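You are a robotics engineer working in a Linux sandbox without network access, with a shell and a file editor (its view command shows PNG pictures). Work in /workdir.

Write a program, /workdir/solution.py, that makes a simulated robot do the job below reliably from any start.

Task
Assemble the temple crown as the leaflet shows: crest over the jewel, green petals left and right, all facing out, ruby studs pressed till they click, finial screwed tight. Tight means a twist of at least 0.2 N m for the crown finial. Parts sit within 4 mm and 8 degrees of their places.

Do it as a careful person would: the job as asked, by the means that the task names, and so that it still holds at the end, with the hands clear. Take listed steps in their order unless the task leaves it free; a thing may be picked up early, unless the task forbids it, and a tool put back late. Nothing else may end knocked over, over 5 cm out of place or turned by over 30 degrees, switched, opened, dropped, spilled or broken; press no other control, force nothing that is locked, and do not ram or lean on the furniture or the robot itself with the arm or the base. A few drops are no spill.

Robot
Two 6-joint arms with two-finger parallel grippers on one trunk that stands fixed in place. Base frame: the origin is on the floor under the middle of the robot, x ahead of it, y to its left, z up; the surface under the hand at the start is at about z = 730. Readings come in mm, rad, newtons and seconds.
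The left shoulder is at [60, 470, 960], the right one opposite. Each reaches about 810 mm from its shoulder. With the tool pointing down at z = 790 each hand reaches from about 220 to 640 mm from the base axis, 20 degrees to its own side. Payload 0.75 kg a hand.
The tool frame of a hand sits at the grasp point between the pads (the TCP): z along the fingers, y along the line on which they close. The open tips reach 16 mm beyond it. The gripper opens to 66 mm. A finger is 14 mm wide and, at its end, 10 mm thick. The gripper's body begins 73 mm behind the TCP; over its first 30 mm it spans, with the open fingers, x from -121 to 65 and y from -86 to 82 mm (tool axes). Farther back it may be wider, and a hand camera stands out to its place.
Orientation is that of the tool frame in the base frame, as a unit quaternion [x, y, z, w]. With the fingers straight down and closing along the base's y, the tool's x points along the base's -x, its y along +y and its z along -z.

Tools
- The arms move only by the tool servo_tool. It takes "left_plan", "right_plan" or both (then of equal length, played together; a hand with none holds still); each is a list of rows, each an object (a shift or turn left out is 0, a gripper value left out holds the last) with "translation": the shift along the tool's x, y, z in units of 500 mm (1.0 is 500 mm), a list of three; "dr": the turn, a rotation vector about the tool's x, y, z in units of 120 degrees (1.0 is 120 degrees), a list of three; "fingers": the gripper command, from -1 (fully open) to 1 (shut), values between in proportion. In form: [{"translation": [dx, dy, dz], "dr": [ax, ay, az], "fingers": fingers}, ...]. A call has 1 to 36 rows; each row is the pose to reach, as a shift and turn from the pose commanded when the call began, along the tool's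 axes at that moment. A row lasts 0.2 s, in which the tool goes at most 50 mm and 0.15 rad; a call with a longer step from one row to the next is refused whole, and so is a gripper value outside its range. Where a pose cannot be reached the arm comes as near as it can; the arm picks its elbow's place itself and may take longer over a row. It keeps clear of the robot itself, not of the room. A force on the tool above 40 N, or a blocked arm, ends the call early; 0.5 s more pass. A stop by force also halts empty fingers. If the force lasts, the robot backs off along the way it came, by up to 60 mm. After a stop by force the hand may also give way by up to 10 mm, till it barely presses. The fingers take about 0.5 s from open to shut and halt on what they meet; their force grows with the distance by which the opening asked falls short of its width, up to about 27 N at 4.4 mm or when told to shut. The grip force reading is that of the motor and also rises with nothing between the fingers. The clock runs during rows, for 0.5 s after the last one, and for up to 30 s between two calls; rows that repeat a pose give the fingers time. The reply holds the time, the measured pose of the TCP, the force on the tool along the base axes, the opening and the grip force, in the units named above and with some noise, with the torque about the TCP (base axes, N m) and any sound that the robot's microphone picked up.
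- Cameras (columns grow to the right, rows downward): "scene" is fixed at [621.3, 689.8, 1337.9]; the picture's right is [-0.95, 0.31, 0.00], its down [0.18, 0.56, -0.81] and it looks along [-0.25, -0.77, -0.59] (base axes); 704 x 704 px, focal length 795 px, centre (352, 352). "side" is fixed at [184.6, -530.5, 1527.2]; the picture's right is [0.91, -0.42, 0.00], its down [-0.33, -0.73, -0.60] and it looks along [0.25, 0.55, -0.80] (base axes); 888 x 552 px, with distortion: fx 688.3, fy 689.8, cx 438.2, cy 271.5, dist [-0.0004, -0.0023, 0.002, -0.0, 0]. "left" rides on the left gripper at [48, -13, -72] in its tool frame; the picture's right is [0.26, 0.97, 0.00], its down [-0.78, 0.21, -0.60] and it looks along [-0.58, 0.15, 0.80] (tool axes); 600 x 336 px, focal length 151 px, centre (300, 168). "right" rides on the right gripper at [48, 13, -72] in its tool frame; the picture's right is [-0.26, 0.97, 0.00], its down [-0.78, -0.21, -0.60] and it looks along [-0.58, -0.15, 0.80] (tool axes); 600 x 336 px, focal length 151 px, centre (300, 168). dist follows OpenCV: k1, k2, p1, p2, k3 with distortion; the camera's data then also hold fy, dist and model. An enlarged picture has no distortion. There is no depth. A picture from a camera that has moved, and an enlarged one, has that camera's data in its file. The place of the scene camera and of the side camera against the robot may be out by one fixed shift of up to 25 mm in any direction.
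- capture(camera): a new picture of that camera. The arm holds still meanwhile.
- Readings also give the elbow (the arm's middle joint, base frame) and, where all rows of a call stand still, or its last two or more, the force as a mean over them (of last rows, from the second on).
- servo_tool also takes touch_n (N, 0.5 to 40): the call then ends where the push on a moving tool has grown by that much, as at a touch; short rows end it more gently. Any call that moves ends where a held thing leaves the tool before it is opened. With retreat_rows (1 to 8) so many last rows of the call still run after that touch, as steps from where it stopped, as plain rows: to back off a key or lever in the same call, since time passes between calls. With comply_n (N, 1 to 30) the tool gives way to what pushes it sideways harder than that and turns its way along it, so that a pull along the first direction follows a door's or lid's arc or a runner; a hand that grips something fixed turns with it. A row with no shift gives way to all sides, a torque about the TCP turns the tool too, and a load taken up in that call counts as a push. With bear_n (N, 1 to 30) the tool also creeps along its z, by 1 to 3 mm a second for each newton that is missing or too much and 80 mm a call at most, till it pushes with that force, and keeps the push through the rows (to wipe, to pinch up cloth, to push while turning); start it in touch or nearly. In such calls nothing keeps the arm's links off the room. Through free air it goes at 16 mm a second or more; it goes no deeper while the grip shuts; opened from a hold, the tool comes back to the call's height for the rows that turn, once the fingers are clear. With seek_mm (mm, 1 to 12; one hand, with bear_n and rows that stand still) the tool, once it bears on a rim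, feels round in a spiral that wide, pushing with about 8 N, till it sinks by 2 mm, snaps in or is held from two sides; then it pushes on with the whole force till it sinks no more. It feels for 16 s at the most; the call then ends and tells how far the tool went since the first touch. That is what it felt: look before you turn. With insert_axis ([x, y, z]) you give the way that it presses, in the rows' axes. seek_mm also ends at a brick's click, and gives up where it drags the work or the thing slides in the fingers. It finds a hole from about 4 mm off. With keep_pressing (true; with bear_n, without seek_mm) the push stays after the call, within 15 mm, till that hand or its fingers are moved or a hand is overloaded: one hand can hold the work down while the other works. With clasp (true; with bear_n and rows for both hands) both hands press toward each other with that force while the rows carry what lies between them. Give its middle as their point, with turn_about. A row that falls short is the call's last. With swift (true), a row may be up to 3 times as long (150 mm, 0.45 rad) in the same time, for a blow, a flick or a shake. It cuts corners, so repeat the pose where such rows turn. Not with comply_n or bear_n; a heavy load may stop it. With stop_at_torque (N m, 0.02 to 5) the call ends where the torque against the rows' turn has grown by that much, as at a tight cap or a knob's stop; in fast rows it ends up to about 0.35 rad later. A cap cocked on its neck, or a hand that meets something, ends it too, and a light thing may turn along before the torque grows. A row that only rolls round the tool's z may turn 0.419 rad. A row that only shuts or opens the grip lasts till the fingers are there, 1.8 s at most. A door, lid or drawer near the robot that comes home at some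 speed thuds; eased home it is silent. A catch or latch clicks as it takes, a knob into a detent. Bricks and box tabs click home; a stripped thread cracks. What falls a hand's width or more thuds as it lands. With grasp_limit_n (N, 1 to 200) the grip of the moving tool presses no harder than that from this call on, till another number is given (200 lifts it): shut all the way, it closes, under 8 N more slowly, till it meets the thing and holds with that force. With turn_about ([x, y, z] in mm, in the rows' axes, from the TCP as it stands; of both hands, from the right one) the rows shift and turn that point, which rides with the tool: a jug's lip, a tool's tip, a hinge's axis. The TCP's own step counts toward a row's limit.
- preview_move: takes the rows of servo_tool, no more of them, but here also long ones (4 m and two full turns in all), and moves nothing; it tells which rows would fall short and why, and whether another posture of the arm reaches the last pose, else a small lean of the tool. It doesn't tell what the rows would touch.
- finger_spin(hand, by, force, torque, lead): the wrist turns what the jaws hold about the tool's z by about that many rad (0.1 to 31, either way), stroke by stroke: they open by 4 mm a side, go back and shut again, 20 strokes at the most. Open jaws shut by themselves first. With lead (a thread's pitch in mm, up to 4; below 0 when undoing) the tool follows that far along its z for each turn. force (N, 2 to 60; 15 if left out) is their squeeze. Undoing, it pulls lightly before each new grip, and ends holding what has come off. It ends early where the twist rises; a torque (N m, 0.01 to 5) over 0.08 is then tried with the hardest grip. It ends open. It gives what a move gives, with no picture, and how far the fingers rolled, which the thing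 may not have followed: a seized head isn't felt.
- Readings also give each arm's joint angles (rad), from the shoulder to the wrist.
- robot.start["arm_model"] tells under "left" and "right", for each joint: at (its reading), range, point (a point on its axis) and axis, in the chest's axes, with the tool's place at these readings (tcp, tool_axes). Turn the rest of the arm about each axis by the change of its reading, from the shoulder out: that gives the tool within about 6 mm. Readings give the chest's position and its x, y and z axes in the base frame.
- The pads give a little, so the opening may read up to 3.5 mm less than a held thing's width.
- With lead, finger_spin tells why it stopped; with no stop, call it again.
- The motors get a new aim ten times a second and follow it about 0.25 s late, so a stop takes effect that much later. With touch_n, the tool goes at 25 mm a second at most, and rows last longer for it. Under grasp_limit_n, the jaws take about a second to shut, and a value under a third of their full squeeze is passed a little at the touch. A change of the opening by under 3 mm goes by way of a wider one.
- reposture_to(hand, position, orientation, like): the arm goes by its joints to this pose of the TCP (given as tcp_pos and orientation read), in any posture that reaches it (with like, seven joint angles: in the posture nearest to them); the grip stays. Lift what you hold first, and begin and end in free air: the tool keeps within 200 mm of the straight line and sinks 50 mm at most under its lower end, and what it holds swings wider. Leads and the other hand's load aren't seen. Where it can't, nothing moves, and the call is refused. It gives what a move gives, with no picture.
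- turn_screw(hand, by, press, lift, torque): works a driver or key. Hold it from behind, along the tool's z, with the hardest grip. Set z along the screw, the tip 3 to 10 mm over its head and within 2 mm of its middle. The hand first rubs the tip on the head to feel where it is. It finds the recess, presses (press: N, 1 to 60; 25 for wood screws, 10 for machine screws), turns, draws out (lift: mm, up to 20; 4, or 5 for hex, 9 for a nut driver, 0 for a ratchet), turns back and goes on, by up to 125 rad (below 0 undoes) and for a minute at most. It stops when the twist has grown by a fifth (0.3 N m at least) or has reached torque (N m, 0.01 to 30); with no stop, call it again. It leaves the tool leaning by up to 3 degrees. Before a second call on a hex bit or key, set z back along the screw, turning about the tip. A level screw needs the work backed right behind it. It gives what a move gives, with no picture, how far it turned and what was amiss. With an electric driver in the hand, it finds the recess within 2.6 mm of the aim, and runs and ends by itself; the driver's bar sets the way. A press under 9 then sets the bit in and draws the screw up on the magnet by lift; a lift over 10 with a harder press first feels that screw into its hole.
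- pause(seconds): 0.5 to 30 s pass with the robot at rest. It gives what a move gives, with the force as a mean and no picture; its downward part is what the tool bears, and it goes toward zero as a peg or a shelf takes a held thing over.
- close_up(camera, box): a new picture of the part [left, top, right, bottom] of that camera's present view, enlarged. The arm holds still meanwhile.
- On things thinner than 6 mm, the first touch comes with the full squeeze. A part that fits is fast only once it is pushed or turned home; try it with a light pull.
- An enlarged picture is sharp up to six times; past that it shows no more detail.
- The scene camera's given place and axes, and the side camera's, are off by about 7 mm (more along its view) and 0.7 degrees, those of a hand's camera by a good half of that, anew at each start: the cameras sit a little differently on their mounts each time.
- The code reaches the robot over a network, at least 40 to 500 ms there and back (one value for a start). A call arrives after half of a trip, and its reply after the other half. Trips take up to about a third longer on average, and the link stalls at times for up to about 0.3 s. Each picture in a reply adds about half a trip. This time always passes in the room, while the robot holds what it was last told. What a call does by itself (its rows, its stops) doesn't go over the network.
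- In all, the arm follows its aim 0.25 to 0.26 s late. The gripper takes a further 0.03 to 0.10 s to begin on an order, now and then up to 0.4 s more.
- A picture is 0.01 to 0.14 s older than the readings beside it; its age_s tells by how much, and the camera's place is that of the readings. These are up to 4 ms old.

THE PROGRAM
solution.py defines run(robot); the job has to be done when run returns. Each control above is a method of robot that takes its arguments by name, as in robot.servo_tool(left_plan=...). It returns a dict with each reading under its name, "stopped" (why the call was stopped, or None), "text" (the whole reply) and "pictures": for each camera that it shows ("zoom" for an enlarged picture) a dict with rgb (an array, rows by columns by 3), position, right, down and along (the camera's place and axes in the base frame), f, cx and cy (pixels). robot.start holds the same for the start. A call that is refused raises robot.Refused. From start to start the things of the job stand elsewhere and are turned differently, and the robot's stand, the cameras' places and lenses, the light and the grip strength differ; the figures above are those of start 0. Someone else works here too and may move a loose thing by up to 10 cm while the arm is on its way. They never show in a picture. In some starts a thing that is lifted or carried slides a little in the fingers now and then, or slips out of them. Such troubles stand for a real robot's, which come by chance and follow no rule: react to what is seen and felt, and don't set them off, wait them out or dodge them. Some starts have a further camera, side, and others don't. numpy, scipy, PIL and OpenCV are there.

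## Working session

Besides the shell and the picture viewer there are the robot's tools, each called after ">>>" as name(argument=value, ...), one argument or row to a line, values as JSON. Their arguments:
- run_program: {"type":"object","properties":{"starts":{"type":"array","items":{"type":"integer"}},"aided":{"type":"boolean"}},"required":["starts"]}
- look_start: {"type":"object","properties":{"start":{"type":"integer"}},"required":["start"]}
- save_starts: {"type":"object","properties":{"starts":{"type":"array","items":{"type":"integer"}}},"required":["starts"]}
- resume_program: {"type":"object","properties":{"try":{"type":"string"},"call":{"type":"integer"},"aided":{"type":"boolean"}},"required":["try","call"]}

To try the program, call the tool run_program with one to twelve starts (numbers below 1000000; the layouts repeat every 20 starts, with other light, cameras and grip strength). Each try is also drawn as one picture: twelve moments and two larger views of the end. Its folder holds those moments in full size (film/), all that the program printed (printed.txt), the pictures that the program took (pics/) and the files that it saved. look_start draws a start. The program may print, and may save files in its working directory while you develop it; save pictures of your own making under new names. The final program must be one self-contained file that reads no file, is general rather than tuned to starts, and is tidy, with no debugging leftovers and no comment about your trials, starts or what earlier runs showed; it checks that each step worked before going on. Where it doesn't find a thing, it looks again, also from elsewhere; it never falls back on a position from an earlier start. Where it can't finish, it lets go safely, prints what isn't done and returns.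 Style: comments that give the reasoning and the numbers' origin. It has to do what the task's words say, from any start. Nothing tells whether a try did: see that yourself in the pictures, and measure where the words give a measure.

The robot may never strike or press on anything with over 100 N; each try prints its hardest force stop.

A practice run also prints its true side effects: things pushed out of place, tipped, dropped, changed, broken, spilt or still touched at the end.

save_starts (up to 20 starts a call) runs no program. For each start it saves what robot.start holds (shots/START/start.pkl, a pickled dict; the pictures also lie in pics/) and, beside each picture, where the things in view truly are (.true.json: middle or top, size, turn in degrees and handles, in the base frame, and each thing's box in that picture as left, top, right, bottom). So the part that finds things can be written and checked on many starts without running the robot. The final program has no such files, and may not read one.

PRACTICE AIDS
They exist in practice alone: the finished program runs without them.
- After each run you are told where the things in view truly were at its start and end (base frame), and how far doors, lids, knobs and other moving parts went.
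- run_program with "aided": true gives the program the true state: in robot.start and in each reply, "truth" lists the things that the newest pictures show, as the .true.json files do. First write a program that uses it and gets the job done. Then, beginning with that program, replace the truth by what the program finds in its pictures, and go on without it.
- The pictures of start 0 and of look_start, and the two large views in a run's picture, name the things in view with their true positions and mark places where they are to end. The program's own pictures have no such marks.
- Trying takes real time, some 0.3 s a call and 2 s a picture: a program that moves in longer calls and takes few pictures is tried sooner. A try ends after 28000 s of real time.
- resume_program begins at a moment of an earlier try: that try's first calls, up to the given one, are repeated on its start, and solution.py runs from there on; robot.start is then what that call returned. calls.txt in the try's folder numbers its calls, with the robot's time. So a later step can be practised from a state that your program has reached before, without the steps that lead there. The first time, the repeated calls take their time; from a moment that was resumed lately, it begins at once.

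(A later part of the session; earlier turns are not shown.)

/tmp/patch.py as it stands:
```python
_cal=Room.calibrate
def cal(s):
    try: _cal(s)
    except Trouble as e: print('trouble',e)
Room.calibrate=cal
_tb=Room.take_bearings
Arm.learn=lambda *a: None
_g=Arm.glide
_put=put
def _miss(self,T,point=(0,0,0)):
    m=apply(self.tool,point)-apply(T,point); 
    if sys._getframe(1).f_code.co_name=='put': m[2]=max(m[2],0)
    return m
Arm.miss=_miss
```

```bash
cd /workdir && cat src/f_arm.py src/j_finder.py
```

```text
# ---------------------------------------------------------------------------------------------
# The arms.  Link lengths and joint ranges are those of robot.start["arm_model"].
# ---------------------------------------------------------------------------------------------

UPPER_ARM, FOREARM, HAND = np.array([60.0, 0, 300]), 300.0, 199.7
# Joint angles that are used: inside the ranges, and away from a straight or folded elbow and from
# a straight wrist, where the arm follows badly.
LOWEST = np.array([-2.5, -0.65, 0.55, -2.6, 0.3, -2.9])
HIGHEST = np.array([2.5, 1.15, 2.5, 2.6, 2.1, 2.9])
CONTACT = 6.0  # N; in free air, friction reads less than that
STIFFNESS = np.array([100, 250, 200, 45, 80, 10]) * 1e3  # N mm for each rad that a joint is off its aim


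def forward(q):
    """Tool poses in the shoulder's frame, for one or many sets of six joint angles."""
    q = np.moveaxis(np.asarray(q, float), -1, 0)
    upper = rz(q[0]) @ ry(q[1])
    fore = upper @ ry(q[2])
    hand = fore @ rz(q[3]) @ ry(q[4]) @ rz(q[5])
    return pose(upper @ UPPER_ARM + fore[..., 2] * FOREARM + hand[..., 2] * HAND, hand)


def backward(T):
    """Joint angles with the elbow up; beyond the reach the elbow comes out straight."""
    wrist = T[..., :3, 3] - T[..., :3, 2] * HAND
    upper, crank = norm(UPPER_ARM), np.arctan2(UPPER_ARM[0], UPPER_ARM[2])
    bend = np.arccos(np.clip(((wrist ** 2).sum(-1) - upper ** 2 - FOREARM ** 2) / (2 * upper * FOREARM), -1, 1))
    waist = np.arctan2(wrist[..., 1], wrist[..., 0])
    shoulder = (np.arctan2(np.hypot(wrist[..., 0], wrist[..., 1]), wrist[..., 2]) - crank
                - np.arctan2(FOREARM * np.sin(bend), upper + FOREARM * np.cos(bend)))
    M = ry(-shoulder - bend - crank) @ rz(-waist) @ T[..., :3, :3]
    return np.stack([waist, shoulder, bend + crank, np.arctan2(M[..., 1, 2], M[..., 0, 2]),
                     np.arccos(np.clip(M[..., 2, 2], -1, 1)), np.arctan2(M[..., 2, 1], -M[..., 2, 0])], -1)


def play(q):
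    """How far friction lets each joint rest on either side of its aim (rad), as steps to and fro show.
    The shoulder's friction grows with its load, that is with how far out the wrist is."""
    out = (ry(q[1]) @ UPPER_ARM)[0] + FOREARM * np.sin(q[1] + q[2])
    return np.array([3, 0.0275 * max(out, 330), 6, 1.5, 1.5, 4]) * 1e-3


def slack(q):
    """How far the joints stay inside the angles that are used (rad); below 0 outside them."""
    return np.minimum(q - LOWEST, HIGHEST - q).min(-1)


class Arm:
    """One arm with its hand camera.  Poses are true ones, in the tray frame; joint angles are as read."""

    # How far the joints' zeros (6), the shoulder's frame (6) and the camera's mount (6) may be off.
    DOUBT = np.r_[0.01, 0.01, 0.02, 0.05, 0.05, 0.05, [15] * 3, [0.01] * 3, [4] * 3, [0.007] * 3]

    def __init__(self, robot, side, tray):
        self.robot, self.side = robot, side
        self.shoulder = np.add(robot.start["chest position"], robot.start["arm_model"][side]["point"][1])
        self.root = inv(tray) @ pose(self.shoulder)
        self.errors, self.sightings, self.nudge = np.zeros(18), [], np.eye(4)
        self.opening, self.gripped, self.heard = 66.0, 0.0, []
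        self.take(robot.start)
        # A picture tells the tool's pose too, by its camera's; the two readings differ by a fixed shift.
        self.whole = View(robot.start["pictures"][side])
        told = self.whole.told
        self.mount = pose([48.35, 12.8 if side == "right" else -12.8, -72.4], forward(self.q)[:3, :3].T @ told[:3, :3])
        self.bias = forward(self.q)[:3, 3] - (told @ inv(self.mount))[:3, 3]
        self.resume()
        self.adrift = False

    # --- readings and the calibrated model ---

    def read(self, name):
        return self.reply[f"{self.side}_{name}"]

    def take(self, reply):
        self.reply = reply
        self.heard += re.findall(r"\w+", " ".join(re.findall("heard:(.*)", reply["text"])))
        self.q = backward(pose(self.read("tcp_pos") - self.shoulder,
                               Rotation.from_quat(self.read("orientation")).as_matrix()))

    @property
    def width(self):
        return self.read("gripper_width")

    @property
    def push(self):
        """The upward force on the tool (N); friction alone reads up to 3 going down and -5 going up."""
        return self.read("wrist_force")[2]

    @property
    def tool(self):
        return self.tool_at(self.q)

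    T = tool  # as the carrier of what it holds

    @property
    def lens(self):
        """The camera's pose in the tool frame."""
        return self.mount @ small(self.errors[12:])

    def tool_at(self, q):
        return self.nudge @ self.root @ small(self.errors[6:12]) @ forward(q + self.errors[:6])

    def joints_for(self, T):
        return backward(inv(self.nudge @ self.root @ small(self.errors[6:12])) @ T) - self.errors[:6]

    def learn(self, view, information):
        """Fits the arm's errors to all views of the tray so far, of which this is the newest."""
        # What the model can't follow: about 0.3 mm and 0.1 degrees at the tool.
        lever = np.eye(6)
        lever[:3, 3:] = np.cross(self.tool[:3, 3], np.eye(3)).T
        rest = lever @ np.linalg.inv(belief(0.3, 0.1)) @ lever.T
        weight = np.linalg.inv(np.linalg.inv(information) + rest)
        self.sightings.append((self.q, inv(view.T), np.linalg.cholesky(weight).T))
        q, tray, roots = (np.array(column) for column in zip(*self.sightings))

        def misfit(e):
            return gap(np.eye(4), self.root @ small(e[6:12]) @ forward(q + e[:6]) @ self.mount @ small(e[12:]) @ tray)

        def residuals(e):
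            r = (roots @ misfit(e)[..., None])[..., 0]
            r /= (1 + (r ** 2).sum(1, keepdims=True) / 25) ** 0.25  # one bad fit mustn't spoil the rest
            return np.r_[r.ravel(), e / self.DOUBT]

        self.errors = least_squares(residuals, self.errors, x_scale=self.DOUBT, method="lm").x
        # That rest holds for poses near this one, so it is made up for until the next view.
        self.nudge = small(-rest @ weight @ misfit(self.errors)[-1])

    # --- pictures ---

    def picture(self, at=None, zoom=1):
        """A view from the hand camera, enlarged about the point `at`."""
        whole = self.whole.at(self.tool @ self.lens)
        half = whole.size / zoom / 2
        middle = whole.size / 2 if at is None else np.clip(whole.project(at), half, whole.size - half)
        reply = self.robot.close_up(camera=self.side, box=np.r_[middle - half, middle + half].tolist())
        view = View(reply["pictures"]["zoom"])
        self.q = backward(shifted(view.told @ inv(self.mount), self.bias))
        view.T = self.tool @ self.lens
        return view

    def links(self, q):
        """The poses of the upper arm and of the forearm."""
        upper = self.root @ pose(R=rz(q[..., 0]) @ ry(q[..., 1]))
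        return upper, upper @ pose(UPPER_ARM, ry(q[..., 2]))

    def solids(self, q, width):
        """The two fingers, the hand and the links at these joint angles."""
        tool = self.tool_at(q)
        fingers = [(self, shape, tool @ pose(side * width / 2 * Y)) for side, shape in FINGERS.items()]
        return fingers + [(self, HAND_BODY, tool)] + [(self, LINK, T) for T in self.links(q)]

    # --- moves ---

    def resume(self):
        """Takes the readings for the aim, after the robot has set that by itself."""
        self.aim = self.goal = self.q
        self.sag, self.edge, self.adrift = np.zeros(6), np.zeros(6), True

    def anchor(self):
        """Makes the aim known again, in free air: rows only tell how far it is to move."""
        q = self.q
        try:
            self.take(self.robot.reposture_to(hand=self.side, position=self.read("tcp_pos"),
                                              orientation=self.read("orientation"), like=self.read("joint angles")))
        except self.robot.Refused:
            return
        self.resume()
        self.aim, self.goal, self.adrift = q, q, False

    def send(self, aims, **options):
        """Plays these aims for the joints, a row each; a row that would be too long is split.
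        False if the arm was stopped, or fell short."""
        aims = np.vstack([self.aim, aims])
        d = gap(forward(aims[:-1]), forward(aims[1:]))
        counts = np.maximum(np.linalg.norm(d[:, :3], axis=1) / 45, np.linalg.norm(d[:, 3:], axis=1) / 0.14) + 1
        aims = np.vstack([np.linspace(a, b, int(n) + 1)[1:] for a, b, n in zip(aims, aims[1:], counts)])
        for first in range(0, len(aims), 36):
            part = aims[first:first + 36]
            steps = gap(np.eye(4), inv(forward(self.aim)) @ forward(part))
            plan = [{"translation": (s[:3] / 500).tolist(), "dr": (s[3:] / (120 * DEG)).tolist(),
                     "fingers": float(np.clip(1 - self.opening / 33, -1, 1))} for s in steps]
            self.take(self.robot.servo_tool(**{self.side + "_plan": plan}, **options))
            self.aim = part[-1]
            if self.reply["stopped"] or "out of reach" in self.reply["text"]:
                self.resume()
                return False
        return True

    def follow(self, goals, opening=None, **options):
        """Leads the joints through the goals, and makes up for sag and friction."""
        aims = []
        for goal in np.clip(goals, LOWEST - 0.1, HIGHEST + 0.05):
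            self.edge = np.where(np.abs(goal - self.goal) > 1e-4, np.sign(goal - self.goal), self.edge)
            self.goal = goal
            aims.append(goal + self.sag + play(goal) * self.edge)
        if opening is not None:
            self.opening = opening
        return self.send(aims, **options)

    def swing(self, corners, step=35.0, **options):
        """Goes through these joint angles, straight in joint space, and eases off at both ends."""
        corners = np.array([self.goal] + list(corners))
        fine = np.vstack([np.linspace(a, b, 30) for a, b in zip(corners, corners[1:])])
        T = forward(fine)
        d = gap(T[:-1], T[1:])
        # A row may go 50 mm and turn 0.15 rad; the rest is left for the change of friction.
        cost = np.maximum(np.linalg.norm(d[:, :3], axis=1) / step, np.linalg.norm(d[:, 3:], axis=1) / 0.115)
        way = np.r_[0, np.cumsum(cost + 1e-9)]
        count = int(way[-1]) + 2
        at = np.interp(np.arange(1, count + 1), [0, 1, count - 1, count], [0, 0.5, count - 1.5, count - 1])
        goals = np.array([np.interp(at / (count - 1) * way[-1], way, column) for column in fine.T]).T
        return self.follow(goals, **options)

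    def glide(self, T, step=10.0, rest=0, **options):
        """Goes straight to the pose T, at so many mm a row, and rests there for some rows."""
        start = self.tool_at(self.goal)
        d = gap(start, T)
        count = int(max(norm(d[:3]) / step, norm(d[3:]) / 0.1)) + 1
        along = np.minimum(np.arange(1, count + rest + 1) / count, 1)
        return self.follow([self.joints_for(between(start, T, t)) for t in along], **options)

    def grip(self, opening, **options):
        """Sets the fingers; the second row gives them time."""
        return self.follow([self.goal] * 2, opening, **options)

    def miss(self, T, point=(0, 0, 0)):
        """Where a point that rides with the tool is, from where it would be at the pose T."""
        return apply(self.tool, point) - apply(T, point)

    def levers(self, point):
        """How a point that rides with the tool shifts (mm) and turns with each joint (6 x 6, for a rad)."""
        return gap(self.tool @ pose(point), self.tool_at(self.q + 1e-4 * np.eye(6)) @ pose(point)).T / 1e-4

    def steer(self, T, drop, point):
        """One step down the upright through the pose T, which also corrects the aim sideways."""
        level = shifted(T, self.miss(T, point)[2] * Z)
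        here, goal = self.joints_for(level), self.joints_for(shifted(level, -drop * Z))
        # Each move strays by some 0.4 mm, so a small miss is only made up for in part.
        gain = np.interp(norm(self.miss(T, point)[:2]), [0.5, 2], [0.5, 0.9])
        wanted = step = goal - here + gain * (here - self.q)
        # Turning a joint back across its play is unsure by mm.  So where one of the stiff joints would
        # have to for a small step, it waits, as long as the others can stand in for it.
        levers = self.levers(point) * np.c_[[1, 1, 1, 20, 20, 20]]  # a degree counts as 0.35 mm
        waiting = np.zeros(6, bool)
        for joint in (1, 2, 0, 5, 1):
            if step[joint] * self.edge[joint] < 0 and abs(step[joint]) < 0.015:
                trial = waiting | (np.arange(6) == joint)
                other = np.linalg.lstsq(levers * ~trial, levers @ wanted, rcond=1e-3)[0] * ~trial
                if norm(levers @ (other - wanted)) < 0.45:
                    waiting, step = trial, other
        edge = np.where(step != 0, np.sign(step), self.edge)
        self.goal, self.sag, self.edge = goal, self.sag + self.goal + step - goal, edge
        if not self.send(np.linspace(self.aim, goal + self.sag + play(goal) * edge, int(drop / 8) + 2)[1:]):
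            raise Trouble(f"the {self.side} hand was stopped on its way down")

    def descend(self, T, height, within, point=TIP):
        """Goes down through free air until that point is so high over where it is at the pose T, and
        no more than `within` aside.  The arm repeats to half a mm as long as it keeps going one way."""
        spare = 2
        for _ in range(25):
            miss, before = self.miss(T, point), (self.aim, self.goal, self.sag, self.edge)
            left = miss[2] - height
            if left > 0.4 + within / 2:
                self.steer(T, min(left, max(0.6 * left, 2.5 * within)), point)
            elif norm(miss[:2]) > within and left > -1.5 and spare:
                self.steer(T, 0, point)
                spare -= 1
            else:
                return
            if self.push > CONTACT:  # steering on would only press harder, so the last step is taken back
                blocked = self.miss(T, point)[2] - height > 5
                aim, self.goal, self.sag, self.edge = before
                self.send([aim] * 2)
                if blocked:
                    raise Trouble(f"something is in the way of the {self.side} hand")
                return

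    def reach(self, T, within):
        """Goes down to the pose T.  Now and then a step overshoots; then it is done again from higher up."""
        for _ in range(4):
            self.descend(T, 0, within)
            miss = self.miss(T, TIP)
            if abs(miss[2]) < 1.8 and norm(miss[:2]) < within + 1.2:
                return
            self.lift(14 - miss[2], 5)
        raise Trouble(f"the {self.side} hand doesn't get to its grip")

    def lift(self, height, step=15.0):
        """Raises the tool by so many mm as read, which may take a higher aim; False if it is held fast."""
        top = self.tool[2, 3] + height
        for _ in range(4):
            left = top - self.tool[2, 3]
            if left < 2.5:
                break
            if not self.glide(shifted(self.tool_at(self.goal), left * Z), step) or self.push < -12:
                return False
        return True

    def settle(self):
        """Takes the height at which the tool is held up for its goal."""
        goal = self.tool_at(self.goal)
        self.goal = self.joints_for(shifted(goal, (self.tool[2, 3] - goal[2, 3]) * Z))

    def bear(self, force, point):
        """Bears down on what stops that point, with about so many N beyond the friction, by 2 N a row.

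        A lower goal would push sideways as well, since the arm is softer in some ways than in others;
        so each joint's aim is moved by what its share of this force bends it."""
        self.settle()
        bend = -self.levers(point)[2] / STIFFNESS
        aim = self.goal + self.sag + play(self.goal) * np.sign(bend) + force * bend
        self.edge = np.sign(bend)
        return self.send(np.linspace(self.aim, aim, int(abs(force - self.push) / 2) + 2)[1:])

    def relax(self):
        """Stops pushing, without moving: the aims go to the middle of the joints' play."""
        self.settle()
        self.edge = np.zeros(6)
        self.send([self.goal + self.sag] * 2)

    def roll(self, angle, **options):
        """Turns the last joint to this angle, and keeps the aims of the others."""
        turn = (angle - self.goal[5]) * np.eye(6)[5]
        self.goal = self.goal + turn
        return self.send(np.linspace(self.aim, self.aim + turn, int(abs(turn[5]) / 0.13) + 2)[1:], **options)
# ---------------------------------------------------------------------------------------------
# Measuring things whose places are roughly known
# ---------------------------------------------------------------------------------------------

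# Of an outline in the right place 0.7 to 0.95 lies on edges, and of one in a wrong place under 0.45.
# The crown's many edges hide one another: it gives from 0.47 where it is, and up to 0.33 elsewhere.
SURE_FIT, GOOD_FIT, FAIR_FIT, SOME_FIT, CROWN_FIT = 0.66, 0.6, 0.56, 0.48, 0.38
# The fingers centre and square what they hold; it can slide, and swing about their closing line.
IN_HAND = belief([2, 0.6, 2], [1.5, 4, 1.5])
ON_THE_MAT = belief([3, 3, 0.1], [0.05, 0.05, 3])
ON_THE_SPINDLE = belief([0.6, 0.6, 0.2], [0.1, 0.1, 4])


def grid(x, y, step):
    """Points on the level 0, in rows along y."""
    return np.stack(np.meshgrid(np.arange(*x, step), np.arange(*y, step), [0.0], indexing="ij"), -1)[:, :, 0]


def around(T, mm, degrees, step):
    """Poses on a level with T, shifted and turned about the upright by up to so much."""
    turns = pose(T[:3, 3], rz(np.arange(-degrees, degrees + 0.1, step) * DEG) @ T[:3, :3])
    return shifted(turns, grid((-mm, mm + 0.1), (-mm, mm + 0.1), step).reshape(-1, 1, 3)).reshape(-1, 4, 4)


def at_rest(T):
    """Information for a part that rests at about this pose: on level ground its height and tilt are known."""
    level = abs(T[2, 2]) > np.cos(2 * DEG)
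    return belief([4, 4, 0.3], [0.3, 0.3, 8]) if level else belief([4, 4, 2], 6)


def joint_outline(things):
    """The outline of things that move as one, in the frame of the first."""
    seats = [inv(things[0].T) @ thing.T for thing in things]
    known = {}

    def outline(eye):
        key = (eye / (0.03 * norm(eye))).round().tobytes()  # it hardly changes within two degrees
        if key not in known:
            parts = []
            for thing, seat in zip(things, seats):
                E = placed(seat, thing.shape.outline(apply(inv(seat), eye)))
                for other, other_seat in zip(things, seats):
                    if other is not thing:
                        E = E[~other.shape.hides(other_seat, eye, E[:, :3])]
                parts.append(E)
            known[key] = np.vstack(parts)
        return known[key]

    return outline


def turn_to_holes(T, views):
    """The turn that brings the holes of a wide tier at the pose T onto the dark spots of its shoulder;
    0 unless three of them show clearly."""
    radii = STUD_CIRCLE + np.arange(-2, 2.1, 0.5)
    ring = apply(T, radii[:, None, None] * heading(np.arange(360) * DEG) + WIDE_SHOULDER * Z)
    middle, darkness = ring.mean(0) + Z, []
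    for view in views:
        light = np.log(sample(view.rgb, view.project(ring)).mean((0, 2)) + 8)
        light[~view.shows(middle) | WIDE_TIER.shape.hides(T, view.eye, middle)] = np.nan
        # A hole spans 13 degrees, and is darker by 0.15 at least than the shoulder on either side.
        before, within, after = (np.mean([np.roll(light, k) for k in span], 0)
                                 for span in (range(-14, -6), range(-4, 5), range(7, 15)))
        darkness.append((np.minimum(before, after) - within).reshape(6, 60))
    count = np.isfinite(darkness).sum((0, 1))
    score = np.nansum(darkness, (0, 1)) / (count + 1)
    best = score.argmax()
    return (best - 30) * DEG if score[best] > 0.15 and count[best] >= 3 else 0.0


class Finder(Room):
    def with_riders(self, carrier):
        return [carrier] + [thing for thing in self.things if not thing.lost and thing.rides_on(carrier)]

    def crown(self):
        return self.with_riders(self.base)

    def seek(self, things, views, poses, step, prior, tries=2):
        """The best of these poses for things that move as one; of two that look alike, the nearer."""
        way = np.linalg.norm(gap(things[0].T, poses) * [1, 1, 1, 20, 20, 20], axis=1)
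        edges = Edges(views, things[0].middle, step, things)
        return edges.locate(joint_outline(things), poses, prior, tries, 0.03 * way / max(way.max(), 1))

    def update(self, thing, T, views):
        """Notes a measured pose.  A bare wide tier's outline fits at nearly any yaw, so its holes have the last word."""
        turn = turn_to_holes(T, views) if thing.kind is WIDE_TIER and len(self.with_riders(thing)) == 1 else 0
        thing.move(T @ pose(R=rz(turn)) if abs(turn) > 4 * DEG else T)

    def measure_crown(self, views):
        """Follows the base, which slides on the mat, and the wide tier, which turns on the spindle."""
        fit = self.seek(self.crown(), views, around(self.base.T, 10, 10, 2.0), 2.0, lambda T: ON_THE_MAT, 1)
        if fit.sought < 60:
            return
        if fit.share < CROWN_FIT:
            self.base.lost = True
            raise Trouble("the base isn't where it was")
        self.base.move(fit.T)
        for tier in [thing for thing in self.crown() if thing.kind is WIDE_TIER]:
            fit = self.seek(self.with_riders(tier), views, around(tier.T, 0, 8, 2.0), 1.2, lambda T: ON_THE_SPINDLE, 1)
            if fit.sought > 60 and fit.share > CROWN_FIT:
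                self.update(tier, fit.T, views)

    def measure_in_hand(self, arm, thing, views, suspect=False):
        """Finds how the thing sits in the fingers; False if the views leave that in doubt.

        It may have slid down at any time.  That it has swung about the closing line is only considered
        where there is reason to: from the hand's camera, which sees a leaf's edge, any swing fits."""
        pads = arm.tool @ pose(TIP - 4 * Z)
        edges = Edges(views, thing.middle, 2.0, [thing])

        def best(T, slides, tries):
            return edges.locate(thing.shape.outline, shifted(T, np.outer(slides, -Z)),
                                lambda T: belief_for(T, IN_HAND, pads), tries)

        def merit(fit):
            return fit.hits * fit.share

        fit, others = best(thing.T, [0], 1), [best(thing.T, np.arange(-4, 13, 1.5), 2)]
        if suspect or fit.share < SURE_FIT:
            swings = pads @ pose(R=ry(np.arange(-48, 49, 8) * DEG)) @ inv(pads) @ thing.T
            others += [best(T, range(-2, 7, 2), 1) for T in swings]
        if max(map(merit, others)) > 1.25 * merit(fit):  # among many poses, one fits a little better by chance
            fit = max(others, key=merit)
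        if fit.sought > 20 and fit.share > SOME_FIT:
            self.update(thing, fit.T, views)
        return fit.sought > 20 and fit.share > FAIR_FIT

    def seen_in_place(self, thing, views, enough=SOME_FIT):
        """Whether the views show a plugged-in thing in its place; None if that place is out of sight."""
        if thing.kind is STUD:
            # Its gold hardly stands out on a wooden rack.  The log of red over green is up to 0.5 on
            # wood and metal, and from 0.63 on a ruby, but for the facets that glint.
            P = apply(thing.T, RUBY)
            reds = np.concatenate([view.tints(P[None])[0, view.shows(P, [thing]), 0] for view in views])
            if len(reds) > 3 and np.percentile(reds, 70) > 0.57:
                return True
        fit = verdict(views, thing.shape.outline, thing.T, [thing])
        self.noted_verdict(thing, fit, views)
        return fit.share > enough if fit.sought > 20 else None

    def is_there(self, thing, views):
        if thing.rides_on(self.base):
            self.measure_crown(views)
        return self.seen_in_place(thing, views)

    def confirm(self, arm, thing):
        """Looks whether the thing is there, before taking it.  One that is plugged in is where its place
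        is, so only the others are measured: a leaf that shows its edge gives a worse pose than its rack."""
        view = self.look_close(arm, thing.middle, 1.5 * thing.shape.radius + (40 if thing.rides_on(self.base) else 15))
        self.note([view], thing)
        if thing.rides_on(self.base):
            self.measure_crown([view])
        if thing.place.depth:
            there = self.seen_in_place(thing, [view], 0.36)
        else:
            if isinstance(thing.place.on, Arm):
                poses = np.vstack([around(shifted(thing.T, z * Z), 6, 0, 2.0) for z in range(-10, 5, 2)])
                fit = self.seek([thing], [view], poses, 2.0, lambda T: belief(3, 4))
            else:
                poses = around(thing.T, 10, 0 if len(thing.kind.turns) == 36 and abs(thing.T[2, 2]) > 0.5 else 10, 2.0)
                fit = self.seek([thing], [view], poses, 2.0, lambda T: belief([3, 3, 0.5], [1, 1, 3]))
            there = fit.share > SOME_FIT if fit.sought > 20 else None
            if there:
                self.update(thing, fit.T, [view])
        if not there and there is not None:  # where the fingers hide it, they will tell
            thing.lost = not isinstance(thing.place.on, Arm)
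            raise Trouble(f"the {thing.kind.name} isn't where it should be")
```

```bash
cd /workdir && cat src/i_room.py src/k_survey.py; ps aux | grep t64 | head
```

```text
# ---------------------------------------------------------------------------------------------
# The room as the program knows it: cameras, arms and things, and moves through the free air
# ---------------------------------------------------------------------------------------------

# Someone may put a loose part down anywhere, so the hands travel over the highest of them.
ANYTHING_LOOSE = Shape([box((-200, 260), (-450, 550), (TABLE, 45))], spacing=100)


class Room:
    def __init__(self, robot):
        self.robot, self.rng = robot, np.random.default_rng(0)
        scene, fit = find_tray(View(robot.start["pictures"]["scene"]))
        if fit.share < 0.25:
            raise Trouble("the tray isn't in sight")
        seen = scene.told @ inv(scene.T)
        tray = pose([seen[0, 3], seen[1, 3], MAT_HEIGHT], rz(rotvec(seen[:3, :3])[2]))
        self.furniture, self.last_relief = furniture(tray), (None, None)
        self.arms = [Arm(robot, side, tray) for side in ("left", "right")]
        self.base = Thing(BASE, Place(None, pose()))
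        self.things = [self.base]
        self.offering = None  # the arm that holds a thing up for the other to take
        self.cameras = {"scene": scene}
        if "side" in robot.start["pictures"]:
            side = View(robot.start["pictures"]["side"])
            self.cameras["side"] = side.at(inv(tray) @ side.told)
        self.rests = {arm: self.resting_place(arm) for arm in self.arms}

    def other(self, arm):
        return self.arms[arm is self.arms[0]]

    def nearer_arm(self, at):
        return min(self.arms, key=lambda arm: norm(arm.root[:3, 3] - at))

    def held_by(self, arm):
        return [thing for thing in self.things if not thing.lost and thing.place.on is arm]

    def relief(self, *but, more=()):
        """The heights of the furniture, of the things but those and the held ones, and of more solids."""
        solids = [(thing.shape, thing.T) for thing in self.things
                  if thing not in but and not thing.lost and not isinstance(thing.place.on, Arm)] + list(more)
        key = b"".join(T.tobytes() for _, T in solids)
        if key != self.last_relief[0]:
            self.last_relief = key, Relief(solids, self.furniture)
        return self.last_relief[1]

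    def parked(self, arm):
        return np.abs(arm.goal - self.rests[arm]).max() < 0.1

    # --- moves ---

    def passage(self, arm, opening=None):
        loads = [apply(thing.place.seat, thing.shape.points[::3]) for thing in self.held_by(arm)]
        more = [(ANYTHING_LOOSE, pose())]
        more += [(thing.shape, thing.T) for thing in self.things if thing.lost and thing.place and thing.place.depth]
        if self.offering is self.other(arm):
            more += [solid[1:] for solid in self.offering.solids(self.offering.q, self.offering.width)]
            more += [(thing.shape, thing.T) for thing in self.held_by(self.offering)]
        return Passage(arm, self.relief(more=more), max(arm.width, opening or 0), loads)

    def clear_height(self, arm, T, least, opening=None):
        """The height over the pose T from which the hand can travel, or as near to it as the arm reaches."""
        heights = np.linspace(0, max(self.passage(arm, opening).headroom(T), least), 30)
        room = slack(arm.joints_for(shifted(T, np.outer(heights, Z))))
        return heights[np.cumprod(room >= min(room[0], 0) - 0.02).sum() - 1]

    def rise(self, arm, least=0.0):
        arm.lift(self.clear_height(arm, arm.tool, least))

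    def travel(self, arm, q, opening=None):
        """Takes the hand over all that stands about, to these joint angles."""
        if arm.adrift:
            arm.anchor()
        if not arm.swing(self.passage(arm, opening).route(arm.goal, q), opening=opening):
            raise Trouble(f"the {arm.side} arm was stopped on its way")

    def hover(self, arm, T, least, opening=None):
        """Brings the hand over the pose T, the other arm having made way."""
        if self.offering is not self.other(arm):
            self.park(self.other(arm))
        self.travel(arm, arm.joints_for(shifted(T, self.clear_height(arm, T, least, opening) * Z)), opening)

    def resting_place(self, arm):
        """Joint angles off to the arm's side at which it hides least of the tray from the fixed cameras."""
        outward = 1 if arm.side == "left" else -1
        spots = np.vstack([box(range(-100, 240, 60), range(-300, 480, 60), [20]),
                           box(range(-60, 61, 30), range(-60, 61, 30), (40, 100, 160))])

        def hidden(q):
            return sum(np.any([shape.hides(T, view.eye, spots) for _, shape, T in arm.solids(q, 66)], 0).sum()
                       for view in self.cameras.values()) + 20 * abs(q[0])

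        rests = np.array([[outward * waist, shoulder, elbow, 0, 1.4, 0] for waist in (-0.1, 0.1, 0.5, 0.9, 1.3)
                          for shoulder, elbow in ((-0.45, 1.8), (0.1, 1.35))])
        return min(rests[self.passage(arm).grade(rests) == len(Passage.ASIDE)], key=hidden)

    def park(self, arm):
        if not self.parked(arm):
            self.travel(arm, self.rests[arm])

    # --- pictures ---

    def solids(self, seer=None):
        solids = [(thing, thing.shape, thing.T) for thing in self.things if not thing.lost]
        solids += [(TRAY, shape, pose()) for shape in RACK_SHAPES + [SLAB]]
        for arm in self.arms:
            solids += arm.solids(arm.q, arm.width)[:2 if arm is seer else None]  # its own body is behind it
        return solids

    def look(self, arm, at=None, zoom=1):
        view = arm.picture(at, zoom)
        view.solids = self.solids(arm)
        return view

    def look_close(self, arm, at, radius):
        """The hand camera's picture of all within this radius of a point."""
        distance = norm(at - (arm.tool @ arm.lens)[:3, 3])
        return self.look(arm, at, np.clip(arm.whole.size[1] / 2 * distance / radius / arm.whole.f, 1, 6))

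    def watch(self, name, at=None, radius=None):
        """A fixed camera's picture, of all within a radius of a point if these are given."""
        whole = self.cameras[name]
        half = middle = whole.size / 2
        if at is not None:
            half = half * np.clip(radius * whole.f / norm(at - whole.eye) / half.min(), 1 / 6, 1)
            middle = np.clip(whole.project(at), half, whole.size - half)
        reply = self.robot.close_up(camera=name, box=np.r_[middle - half, middle + half].tolist())
        view = View(reply["pictures"]["zoom"], whole.T)
        view.solids = self.solids()
        return view

    def watchers(self, at, radius, but=()):
        """Close-ups from those fixed cameras that have a free view of some of this region."""
        spots = at + radius * box(*[(-0.4, 0.4)] * 3)
        names = []
        for name, whole in self.cameras.items():
            whole.solids = self.solids()
            if whole.shows(spots, but).sum() >= 3:
                names.append(name)
        return [self.watch(name, at, radius) for name in names]

    # --- calibration ---

    def calibrate(self):
        """Each arm looks at the tray from several sides; the fixed cameras' places are set right, too."""
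        for arm, aside in zip(self.arms, ([60, 200, 10], [60, -130, 20])):
            for attempt in range(12):
                done = len(arm.sightings)
                at = np.array(aside if attempt % 2 else [30, 0, 30], float)
                self.look_from_above(arm, at, 300, lowest=SPINDLE_TOP + 65)
                # The readings are up to 6 degrees off at first, and good to a degree after three views.
                doubt = np.arange(-12, 13, 2) if done < 1 else np.arange(-6, 7, 2) if done < 3 else [0]
                whole = self.look(arm)
                cameras = [turned(whole.T, DEG * np.array(w), arm.tool[:3, 3]) for w in itertools.product(doubt, repeat=3)]
                found, _ = search_tray(whole, np.array(cameras), True)
                views = [found, self.look(arm, at, 2.5).at(found.T)]
                fit = fit_outline(views, lambda eye: tray_outline(eye, True), pose(), [4, 3, 2, 2], belief(30, 10), [self.base, TRAY])
                if fit.share > 0.5 and fit.hits > 120:
                    arm.learn(found.at(inv(fit.T) @ found.T), fit.information)
                if len(arm.sightings) == 5:
                    break
            else:
                raise Trouble(f"the {arm.side} hand's camera doesn't make out the tray")
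        self.park(self.arms[1])
        for name, whole in list(self.cameras.items()):
            cameras = np.array([shifted(whole.T, d) for d in box(*[range(-40, 41, 5)] * 2, [-20, 0, 20])])
            found, _ = search_tray(self.watch(name), cameras, True)
            self.cameras[name] = whole.at(found.T)
            views = [found, self.watch(name, np.array([60.0, -60, 20]), 170)]
            fit = fit_outline(views, lambda eye: tray_outline(eye, True), pose(), [4, 3, 2, 2], belief(30, 10), [self.base, TRAY])
            self.cameras[name] = whole.at(inv(fit.T) @ found.T)
            if fit.share < 0.5 or fit.hits < 120:
                del self.cameras[name]

    def look_from_above(self, arm, at, distance, slant=(0, 60), lowest=0.0):
        """Takes the hand camera to a random place with a free view of a point: so far from it, and
        between these angles from the upright.  The hand stays if it has no such place."""
        self.park(self.other(arm))
        passage, solids = self.passage(arm, 66), [solid for solid in self.solids() if solid[0] is not arm]
        toward = np.arctan2(*(at - arm.root[:3, 3])[1::-1])
        for _ in range(2000):
            yaw, lean, roll = self.rng.uniform([-60, -45, -150], [60, 15, 150]) * DEG
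            R = rz(toward + yaw) @ ry(lean) @ rz(roll) @ np.diag([-1.0, 1, -1])
            camera = pose(R=R) @ arm.lens
            eye = at - camera[:3, 2] * distance * self.rng.uniform(0.85, 1.15)
            T = pose(eye - camera[:3, 3], R)
            q = arm.joints_for(T)
            if (slant[0] < np.arccos(-camera[2, 2]) / DEG < slant[1] and T[2, 3] > lowest and slack(q) > 0.1
                    and passage.grade(q[None])[0] == len(Passage.ASIDE)
                    and not any(shape.hides(S, eye, between(pose(at), pose(eye), 0.15)[None, :3, 3]) for _, shape, S in solids)):
                return self.travel(arm, q, 66)

    def take_bearings(self, arm, at):
        """Adds a view of the racks and the mat's border from where the hand is to the arm's calibration."""
        view, fit = fit_tray(self.look(arm, at, 1.5), [5, 3, 2, 2], prior=belief(5, 2))
        if fit.share > 0.5 and fit.hits > 30:
            arm.learn(view, fit.information)
# ---------------------------------------------------------------------------------------------
# Finding things whose places aren't known
# ---------------------------------------------------------------------------------------------

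GROUND_STEP = 2.5
GROUND = grid((MAT[0] - 4, MAT[1] + 24), (-400, 600), GROUND_STEP)  # from the table's edges to the leaflet
BEYOND_MAT = np.maximum(np.maximum(MAT[0] - GROUND[..., 0], GROUND[..., 0] - MAT[1]), np.abs(GROUND[..., 1]) - MAT[3])
GROUND[BEYOND_MAT > 6] += TABLE * Z
# A part may lean on the tray's edge, or on a rack.
TILTS = np.array([np.eye(3)] + [rot(heading(yaw * DEG) * tilt * DEG) for yaw in range(0, 360, 45) for tilt in range(8, 41, 8)])


def strangeness(view):
    """For each point of the ground, how deep (mm) it lies in a patch that hasn't the ground's colour."""
    shown, tints = view.shows(GROUND.reshape(-1, 3)).reshape(BEYOND_MAT.shape), view.tints(GROUND)
    strange = np.zeros(shown.shape, bool)
    # Gold and silver differ from the wood's tint by 0.4 and more, and from the mat's by 0.6.
    for ground, enough in ((shown & (BEYOND_MAT < -2), 0.35), (shown & (BEYOND_MAT > 2), 0.25)):
        if ground.any():
            strange |= ground & (np.linalg.norm(tints - np.median(tints[ground], axis=0), axis=-1) > enough)
    return GROUND_STEP * cv2.distanceTransform(strange.astype(np.uint8), cv2.DIST_L2, 3)


def resting_poses(kind, relief, spots, highest):
    """How a part can rest with its middle over these spots: tilted so that the middle comes lowest."""
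    points = kind.shape.points - kind.shape.points.mean(0)
    corners = points[ConvexHull(points).vertices]
    corners, poses = corners[::len(corners) // 120 + 1], []
    for R in kind.stances:
        T = pose(spots, R)
        rise = relief.rise(T, corners, [0])[0]
        foot = -(corners @ R[2]).min()
        uneven = rise - foot > relief.under(T, corners).min(1) + 1
        if uneven.any() and abs(R[2, 2]) > 0.9:
            tilted = pose(spots[uneven, None], TILTS @ R)
            rises = relief.rise(tilted.reshape(-1, 4, 4), corners, [0])[0].reshape(-1, len(TILTS))
            T[uneven], rise[uneven] = tilted[np.arange(len(rises)), rises.argmin(1)], rises.min(1)
        poses.append(shifted(T, np.outer(rise, Z))[rise < foot + highest])
    return np.vstack(poses) @ pose(-kind.shape.points.mean(0))


def paint(kind, T, views):
    """The colour of the face of a part at the pose T: "red", "green", or None if it is plain or out of sight."""
    P = apply(T, FACES[kind])
    for view in views:
        if unit(view.eye - P[0]) @ T[:3, 0] < -0.3 and view.sees(P).all():
            # The log of red over green is 0 to 0.5 on silver and gold, over 1 on red and under -0.7 on green.
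            red = np.median(view.tints(P[None])[0, :, 0])
            if not -0.5 < red < 0.8:
                return "red" if red > 0 else "green"


class Surveyor(Finder):
    def take_stock(self):
        """Notes what stands in the racks, tells the petals apart, and finds which way each face looks."""
        leaves = [Thing(RED_PETAL, place) for place in PETAL_RACKS] + [Thing(CREST, CREST_RACK)]
        self.things += leaves + [Thing(HALO, HALO_STAND)] + [Thing(STUD, place) for place in STUD_RACKS]
        unread = leaves + [self.base]
        for _ in range(25):
            at = unread[0].middle * [1, 1, 0] + 35 * Z
            arm = self.nearer_arm(at)
            self.look_from_above(arm, at, 250, (35, 65))
            view = self.look_close(arm, at, 110)
            for thing in list(unread):
                for turn in pose(R=rz(np.arange(0, 360, 45 if thing is self.base else 180) * DEG)):
                    shown = view.shows(apply(thing.T @ turn, FACES[thing.kind]), [thing]).all()
                    colour = shown and paint(thing.kind, thing.T @ turn, [view])
                    if colour and thing in unread:
                        unread.remove(thing)
                        thing.place = thing.place.turned(turn)
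                        if thing.kind is RED_PETAL and colour == "green":
                            thing.kind = GREEN_PETAL
            if not unread:
                self.things += [Thing(kind, None) for kind in (WIDE_TIER,) + BEADS + (FINIAL,)]
                return
        raise Trouble(f"the face of the {unread[0].kind.name} isn't to be seen")

    def missing(self):
        return [thing for thing in self.things if thing.lost]

    def identify(self, views, spot, reach=45):
        """Tells which of the missing things, if any, lies near this spot, and notes its pose."""
        relief, edges, found = self.relief(), Edges(views, spot + 15 * Z, 3.0), []
        spots = spot * [1, 1, 0] + grid((-reach, reach + 1), (-reach, reach + 1), 3.0).reshape(-1, 3)
        for thing in {thing.kind: thing for thing in self.missing()}.values():
            poses = resting_poses(thing.kind, relief, spots, spot[2] + 45)
            upright = poses[:, 2, 2] > 0.5
            found += [(edges.locate(thing.shape.outline, these, at_rest), thing)
                      for these in (poses[upright], poses[~upright]) if len(these)]
        self.note_found(views, spot, found)
        fit, thing = max(found, key=lambda pair: (pair[0].share - 0.3) * np.sqrt(pair[0].hits))
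        if fit.share > GOOD_FIT and fit.hits > 60:
            thing.place, thing.lost = Place(None, fit.T), False
            self.update(thing, fit.T, views)
            if thing.kind in FACES:  # a leaf's outline is the same on both sides; the plain one is its back
                front = thing.place.turned(HALF_TURN) if fit.T[2, 0] > 0 else thing.place
                thing.place = front if paint(thing.kind, front.T, views) else front.turned(HALF_TURN)
            return thing

    def survey(self):
        """Looks over the table from above, and closely at each strange patch, until nothing is missing."""
        if self.base.lost:
            self.find_base()
        for thing in self.missing():
            self.look_again(thing)
        for turn, y in enumerate((290, 30, -250) * 4):
            if turn % 6 == 3 and any(thing.place for thing in self.missing()):  # it may have dropped onto the crown
                top = self.base.T[:3, 3] + 45 * Z
                self.identify(self.views_around(top, 90), top, 66)
            if not self.missing():
                return
            at = np.array([60.0, y, 0])
            arm = self.nearer_arm(at)
            self.look_from_above(arm, at, 330, (0, 25))
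            overview = self.look(arm, at, 1.5)
            fresh = np.linalg.norm(GROUND - at, axis=-1) < 260
            for _ in range(8):
                depth = strangeness(overview) * fresh
                self.note_overview(overview, depth)
                if not self.missing() or depth.max() < 4.5:
                    break
                spot = GROUND[np.unravel_index(depth.argmax(), depth.shape)]
                thing = self.identify(self.views_around(spot + 15 * Z, 70), spot)
                if thing:
                    overview.solids.append((thing, thing.shape, thing.T))
                fresh &= np.linalg.norm(GROUND - spot, axis=-1) > (10 if thing else 25)
        if self.missing():
            raise Trouble(f"the {self.missing()[0].kind.name} is nowhere to be seen")

    def find_base(self):
        """Looks for the base up to 10 cm from where it was."""
        base = self.base
        views = self.views_around(base.T[:3, 3] + 40 * Z, 190, self.crown())
        fit = self.seek(self.crown(), views, around(base.T, 112, 20, 4.0), 4.0, lambda T: ON_THE_MAT)
        if fit.share < SOME_FIT:
            raise Trouble("the base is nowhere to be seen")
        base.move(fit.T)
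        base.lost = False

    def look_again(self, thing):
        """Looks from other sides for a thing in the rack or on the crown where it was, or may have dropped."""
        for place in [place for place in [thing.place] + thing.haunts if place and place.depth]:
            thing.place = place
            thing.lost = not self.is_there(thing, self.views_around(thing.middle, thing.shape.radius + 35, [thing]))
            if not thing.lost:
                return

    def inspect(self, arm, thing):
        """Checks that a thing which was just put down is in its place."""
        views = [self.look_close(arm, thing.middle, thing.shape.radius + 35)]
        if not self.is_there(thing, views + self.watchers(thing.middle, thing.shape.radius + 35, [thing])):
            self.look_again(thing)
        if thing.lost:
            raise Trouble(f"the {thing.kind.name} hasn't stayed in its place")

    def views_around(self, at, radius, but=()):
        """Close-ups of a region from the hand camera, upright and slanting, and from the fixed cameras."""
        arm, views = self.nearer_arm(at), []
        for slant in ((0, 30), (35, 60)):
            self.look_from_above(arm, at, 220, slant)
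            views.append(self.look_close(arm, at, radius))
        return views + self.watchers(at, radius, but)
agent     3800  0.0  0.0   4320  2668 ?        S    20:14   0:00 grep t64
```

```bash
cd /workdir && cat dev/lib.py dev/hooks.py dev/full.py; cat dev/patch2.py; cat summ.py
```

```text
import time, pickle, os, sys, types
np.set_printoptions(precision=1, suppress=True, linewidth=200)
LOG=open('log.txt','w')
class Proxy:
    def __init__(s,robot,n=0): s._r=robot; s.n=n; s.start=robot.start; s.Refused=robot.Refused; s.last=robot.start; s.clock=0
    def __getattr__(s,k):
        f=getattr(s._r,k)
        def g(**a):
            r=f(**a); s.n+=1; s.last=r
            if 'clock' in r: s.clock=r['clock']
            if r.get('truth'):
                with open('truth.pkl','ab') as h: pickle.dump((s.n,s.clock,[(t['name'],t['centre'],t['yaw'],t['tilt']) for t in r['truth']]),h)
            if s.clock>CAP or time.time()-T0>REAL_CAP: raise KeyError('cap')
            extra=[l for l in r['text'].split('\n') if l and not l.startswith(('clock','left_','right_','chest')) and ('joints allow' not in l or 'out of reach' in l) and 'stops so far' not in l] if k not in('close_up','capture') else []
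            if r.get('stopped') or extra: P('   !!',k,r.get('stopped'),extra)
            return r
        return g
ROBOT=None; CAP=2600; T0=time.time(); REAL_CAP=100*60
def P(*a): print(f'[{ROBOT.n} {ROBOT.clock:.0f}]' if ROBOT else '',*a,file=LOG,flush=True)
class _P(pickle.Pickler):
    def persistent_id(s,o):
        if isinstance(o,Proxy): return ('robot',)
        if isinstance(o,Kind):
            for k,v in globals().items():
                if v is o and k.isupper(): return ('global',k)
        if isinstance(o,(type,types.FunctionType)) and globals().get(o.__name__) is o: return ('global',o.__name__)
class _U(pickle.Unpickler):
    def persistent_load(s,i): return ROBOT if i[0]=='robot' else globals()[i[1]]
def dump(o,f):
    with open(f,'wb') as h: _P(h).dump(o)
def load(f):
    with open(f,'rb') as h: return _U(h).load()
def checkpoint(o,name=''):
    dump(o,f'ck_{ROBOT.n}.pkl'); P('checkpoint',ROBOT.n,name)
def guarded(f):
    def run(robot):
        import traceback
        try: f(robot)
        except Exception: P('CRASH',traceback.format_exc())
    return run
def begin(robot):
    global ROBOT
    ROBOT=Proxy(robot); return ROBOT
def resumed(run,n):
    ROBOT.n=n; return load(f'/workdir/runs/{run}/ck_{n}.pkl')
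def save(v,name): cv2.imwrite(name+'.png',v.rgb[...,::-1]); dump(v,name+'.pkl')
def truth(name,near=None):
    r=[t for t in ROBOT.last.get('truth',[]) if name in t['name']]
    return [(t['name'],t['centre'],t['yaw'],t['tilt']) for t in r]
def quick_calibrate(A,O,n_views=4):
    sg=-1 if A.side=='right' else 1
    rng=np.random.default_rng(0)
    O.swing([np.array([sg*0.3,-0.3,1.8,0,1.5,0])])
    for n in range(n_views):
        while True:
            tg=np.array([60,-130,20.]) if (sg<0 and n%2) else np.array([30,0,30.])
            d=tg-A.root[:3,3];az=np.arctan2(d[1],d[0])
            R=rz(az+rng.uniform(-50,50)*DEG)@ry(-rng.uniform(0,40)*DEG)@rz(rng.uniform(-130,130)*DEG*min(n,1))@np.diag([-1.,1,-1])
            cam=pose(R=R)@A.lens
            T=pose(tg-cam[:3,2]*rng.uniform(250,330)-cam[:3,3],R)
            q=A.joints_for(T)
            if slack(q)>0.1 and A.tool_at(np.linspace(A.q,q,20))[:,2,3].min()>min(215,A.tool[2,3]-3):break
        A.swing([q])
        v=A.picture()
        k=np.arange(-12,12.1,2)*DEG if n<1 else np.arange(-6,6.1,2)*DEG if n<3 else np.zeros(1)
        cams=np.array([turned(v.T,np.array(w),A.tool[:3,3]) for w in itertools.product(k,k,k)])
        v2,f=search_tray(v,cams,True)
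        z=A.picture(tg,2.5); z=z.at(v2.T@inv(v.T)@z.T)
        f=fit_outline([v2,z],lambda e:tray_outline(e,True),np.eye(4),[4,3,2,2],belief(30,10))
        A.learn(z.at(inv(f.T)@z.T),f.information)
def relook(A,at=None,zoom=1.5,bare=True):
    v=A.picture(at,zoom); v2,f=fit_tray(v,[5,3,2,2],bare,belief(5,2)); g=gap(A.tool,v2.T@inv(A.lens)); A.learn(v2,f.information); P('relook',f.hits,round(f.share,2),g[:3],g[3:]/DEG); return v2
def state(A,t,T=None):
    P(t,'tcp',A.tool[:3,3],'miss',A.miss(T) if T is not None else '','w',A.width,'grip',A.read('finger_force'),'F',A.read('wrist_force'),'M',A.read('moment'))
def setup(robot):
    fixed,fit=find_tray(View(robot.start['pictures']['scene']))
    tray=fixed.told@inv(fixed.T)
    tray=pose([tray[0,3],tray[1,3],745])
    arms={s:Arm(robot,s,tray) for s in ('left','right')}
    quick_calibrate(arms['left'],arms['right'],5); quick_calibrate(arms['right'],arms['left'],5)
    return fixed,arms['left'],arms['right']
def fixed_zoom(fixed,at,zoom=6,cam='scene'):
    half=fixed.size/zoom/2; m=np.clip(fixed.project(at),half,fixed.size-half)
    return View(ROBOT.close_up(camera=cam,box=np.r_[m-half,m+half].tolist())['pictures']['zoom'],fixed.T)
def leaf_grasp(side,lean,h):
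    R=leaning(side*np.pi/2,lean*DEG)
    return pose(h*Z-R[:,2]*13,R)
def wrap_log(cls,name,after):
    f=getattr(cls,name)
    def g(s,*a,**k):
        ctx=after(s,a,None,True); r=f(s,*a,**k); after(s,a,r,ctx); return r
    setattr(cls,name,g)
def _seek(s,a,r,ctx):
    if ctx is True: return a[0][0].T.copy()
    g=gap(ctx,r.T); P('  fit',a[0][0].kind.name,len(a[1]),'v',r.hits,round(r.share,2),g[:3],g[3:]/DEG)
wrap_log(Finder,'seek',_seek)
def _settle(s,a,r,ctx):
    pt=a[3] if len(a)>3 else TIP
    if ctx is True: return (ROBOT.n,s.miss(a[0],pt))
    if a[2]<2: P('  descend',ctx[1],'->',s.miss(a[0],pt),'in',ROBOT.n-ctx[0],'turn',gap(a[0],s.tool)[3:]/DEG)
wrap_log(Arm,'descend',_settle)
def _sink(s,a,r,ctx):
    if ctx is True: return ROBOT.n
    P('  sink to',a[3],r,a[0].miss(a[1],a[2]),'in',ROBOT.n-ctx,'F',a[0].read('wrist_force'))
wrap_log(Handler,'sink',_sink)
def _grip(s,a,r,ctx):
    if ctx is True: return s.tool
    P('  grip',a[0],'w',s.width,'f',s.read('finger_force'),'moved',gap(ctx,s.tool)[:3])
wrap_log(Arm,'grip',_grip)
def note(s,views,thing):
    dump(([slim(v) for v in views],[(t.kind.name,t.T) for t in [thing]+s.crown()]),f'p{ROBOT.n:04d}_{thing.kind.name.replace(" ","")}.pkl')
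Finder.note=note
def noted_verdict(s,t,f,views):
    P('  verdict',t.kind.name,f.hits,round(f.share,2))
    if views: s.note(views,t)
Finder.noted_verdict=noted_verdict
def mark_twist(s,w,A,tip): P('  ',w,'q6 %.3f'%A.q[5],'tip',apply(A.tool,tip)-s.base.T[:3,3]-164*Z,'w',A.width,'F',A.read('wrist_force'),'M',A.read('moment'))
Finder.mark_twist=mark_twist
def step_done(s,kind):
    t=list(s.mounted.values())[-1]; o=getattr(s,'o',None)
    tr=[(x['centre'],x['yaw'],x['tilt']) for x in ROBOT.last.get('truth',[]) if kind.name in x['name'] and norm(x['centre']-o-t.middle)<20] if o is not None else ''
    P('DONE',kind.name,'truth',tr,'model',t.middle+(0 if o is None else o),'base',s.base.T[:2,3],round(rotvec(s.base.T[:3,:3])[2]/DEG,1),'cpu',round(time.process_time())); checkpoint(s)
Finder.step_done=step_done
_print=print
def print(*a,**k):
    if 'file' not in k: P('PRINT',*a)
    _print(*a,**k)
def mark(s,what,arm,seat,tip,x): P('  ',what,x,arm.miss(seat,tip),'F',arm.read('wrist_force'),'w',arm.width)
Finder.mark=mark
def chosen(s,b):
    t,A,g=b[1],b[2],b[3]; G=t.kind.grips[g]; e=b[5]
    P('==',t.kind.name,t.T[:3,3],'->',e.T[:3,3] if isinstance(e,Place) else ('offer',e,A.tool_at(e)[:3,3]),A.side[0].upper(),round(b[0],1),'lean',round(np.arctan2(-G[2,0],-G[2,2])/DEG))
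Finder.chosen=chosen
TRACE=[]
_send=Arm.send
def send(s,aims,**o):
    q0=s.q.copy(); a0=s.aim.copy(); r=_send(s,aims,**o)
    TRACE.append(dict(n=ROBOT.n,t=ROBOT.clock,side=s.side,a0=a0,q0=q0,aims=np.array(aims),q=s.q.copy(),goal=s.goal.copy(),F=np.array(s.read('wrist_force')),M=np.array(s.read('moment')),w=s.width,ok=r,by=[sys._getframe(k).f_code.co_name for k in (1,2,3)]))
    with open('trace.pkl','ab') as h: pickle.dump(TRACE.pop(),h)
    return r
Arm.send=send
def slim(v):
    v=copy.copy(v); v.solids=[(o.kind.name if isinstance(o,Thing) else getattr(o,'side',o),SHAPEID.get(id(sh)),T) for o,sh,T in v.solids]; return v
SHAPES=[FINGERS[1],FINGERS[-1],HAND_BODY,LINK]+RACK_SHAPES+[k.shape for k in (BASE,RED_PETAL,GREEN_PETAL,CREST,HALO,WIDE_TIER,ROUND_TIER,RING,SMALL_TIER,STUD,FINIAL)]+[SLAB]
SHAPEID={id(s):i for i,s in enumerate(SHAPES)}
def note_found(s,views,spot,found):
    dump(([slim(v) for v in views],spot,[(t.kind.name,t.T) for t in s.things if not t.lost],[(t.kind.name,f.T,f.hits,f.share) for f,t in found]),f'id{ROBOT.n:04d}.pkl')
    P('identify',spot,len(views),' '.join(f'{t.kind.name.split()[0]}{"^" if f.T[2,2]>0.5 else "v"}:{f.hits}/{f.share:.2f}' for f,t in sorted(found,key=lambda p:-p[0].share)[:4]))
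Finder.note_found=note_found
def note_overview(s,v,depth):
    if not hasattr(v,'noted'): v.noted=1; dump(slim(v),f'ov{ROBOT.n:04d}.pkl')
Finder.note_overview=note_overview
_run=run; _init=Job.__init__
def init(s,robot):
    _init(s,robot); tr={t['name']:t for t in robot.start.get('truth',[])}
    if 'gold crest' in tr: s.o=np.array(tr['gold crest']['centre'])-[100,-160,46]
Job.__init__=init
@guarded
def run(robot): _run(begin(robot))
_real_survey=Surveyor.survey
exec(open('/workdir/dev/patch.py').read())
_lf=Job.leaflet
def lf(s):
    st=_lf(s); return [st[0],st[7],st[10]]+st[-2:-1]
Job.leaflet=lf
_cc=Job.check_crown
def cc(s):
    _cc(s); t=[t for t in s.things if t.kind is STUD][0]; t.haunts=[t.place]; t.place=Place(None,t.T); t.lost=True; s.base.lost=True
    _real_survey(s); print('found',t.lost)
    t.haunts=[]; t.place=Place(None,t.T); t.lost=True
    global strangeness; strangeness=lambda v: BEYOND_MAT*0
    try: _real_survey(s)
    except Trouble as e: print(e)
Job.check_crown=cc
import sys,re
for r in sys.argv[1:]:
    print('---',r); cur=None
    for l in open(f'/workdir/runs/{r}/log.txt'):
        if '==' in l:
            if cur: print(cur)
            cur=re.sub(r'\s+',' ',l.strip().replace('== ','')); 
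        elif cur:
            if 'nudge' in l: cur+=' N'
            elif 'sink to' in l and 'to -1' not in l: cur+=' +' if 'True' in l else ' -'
            elif '!!' in l: cur+=' CLICK' if 'click' in l else ' STOP' if 'stopped' in l else ' !'+l[l.index('['   ,5):][:60].strip()
            elif 'press' in l: cur+=' p'
            elif 'fit' in l and float(l.split(' v ')[1].split()[1])<0.45: cur+=' lowfit('+l.split('fit')[1].split()[0]+')'
            elif 'Trouble' in l or 'Error' in l: cur+=' '+l.strip()[:90]
    print(cur)
```

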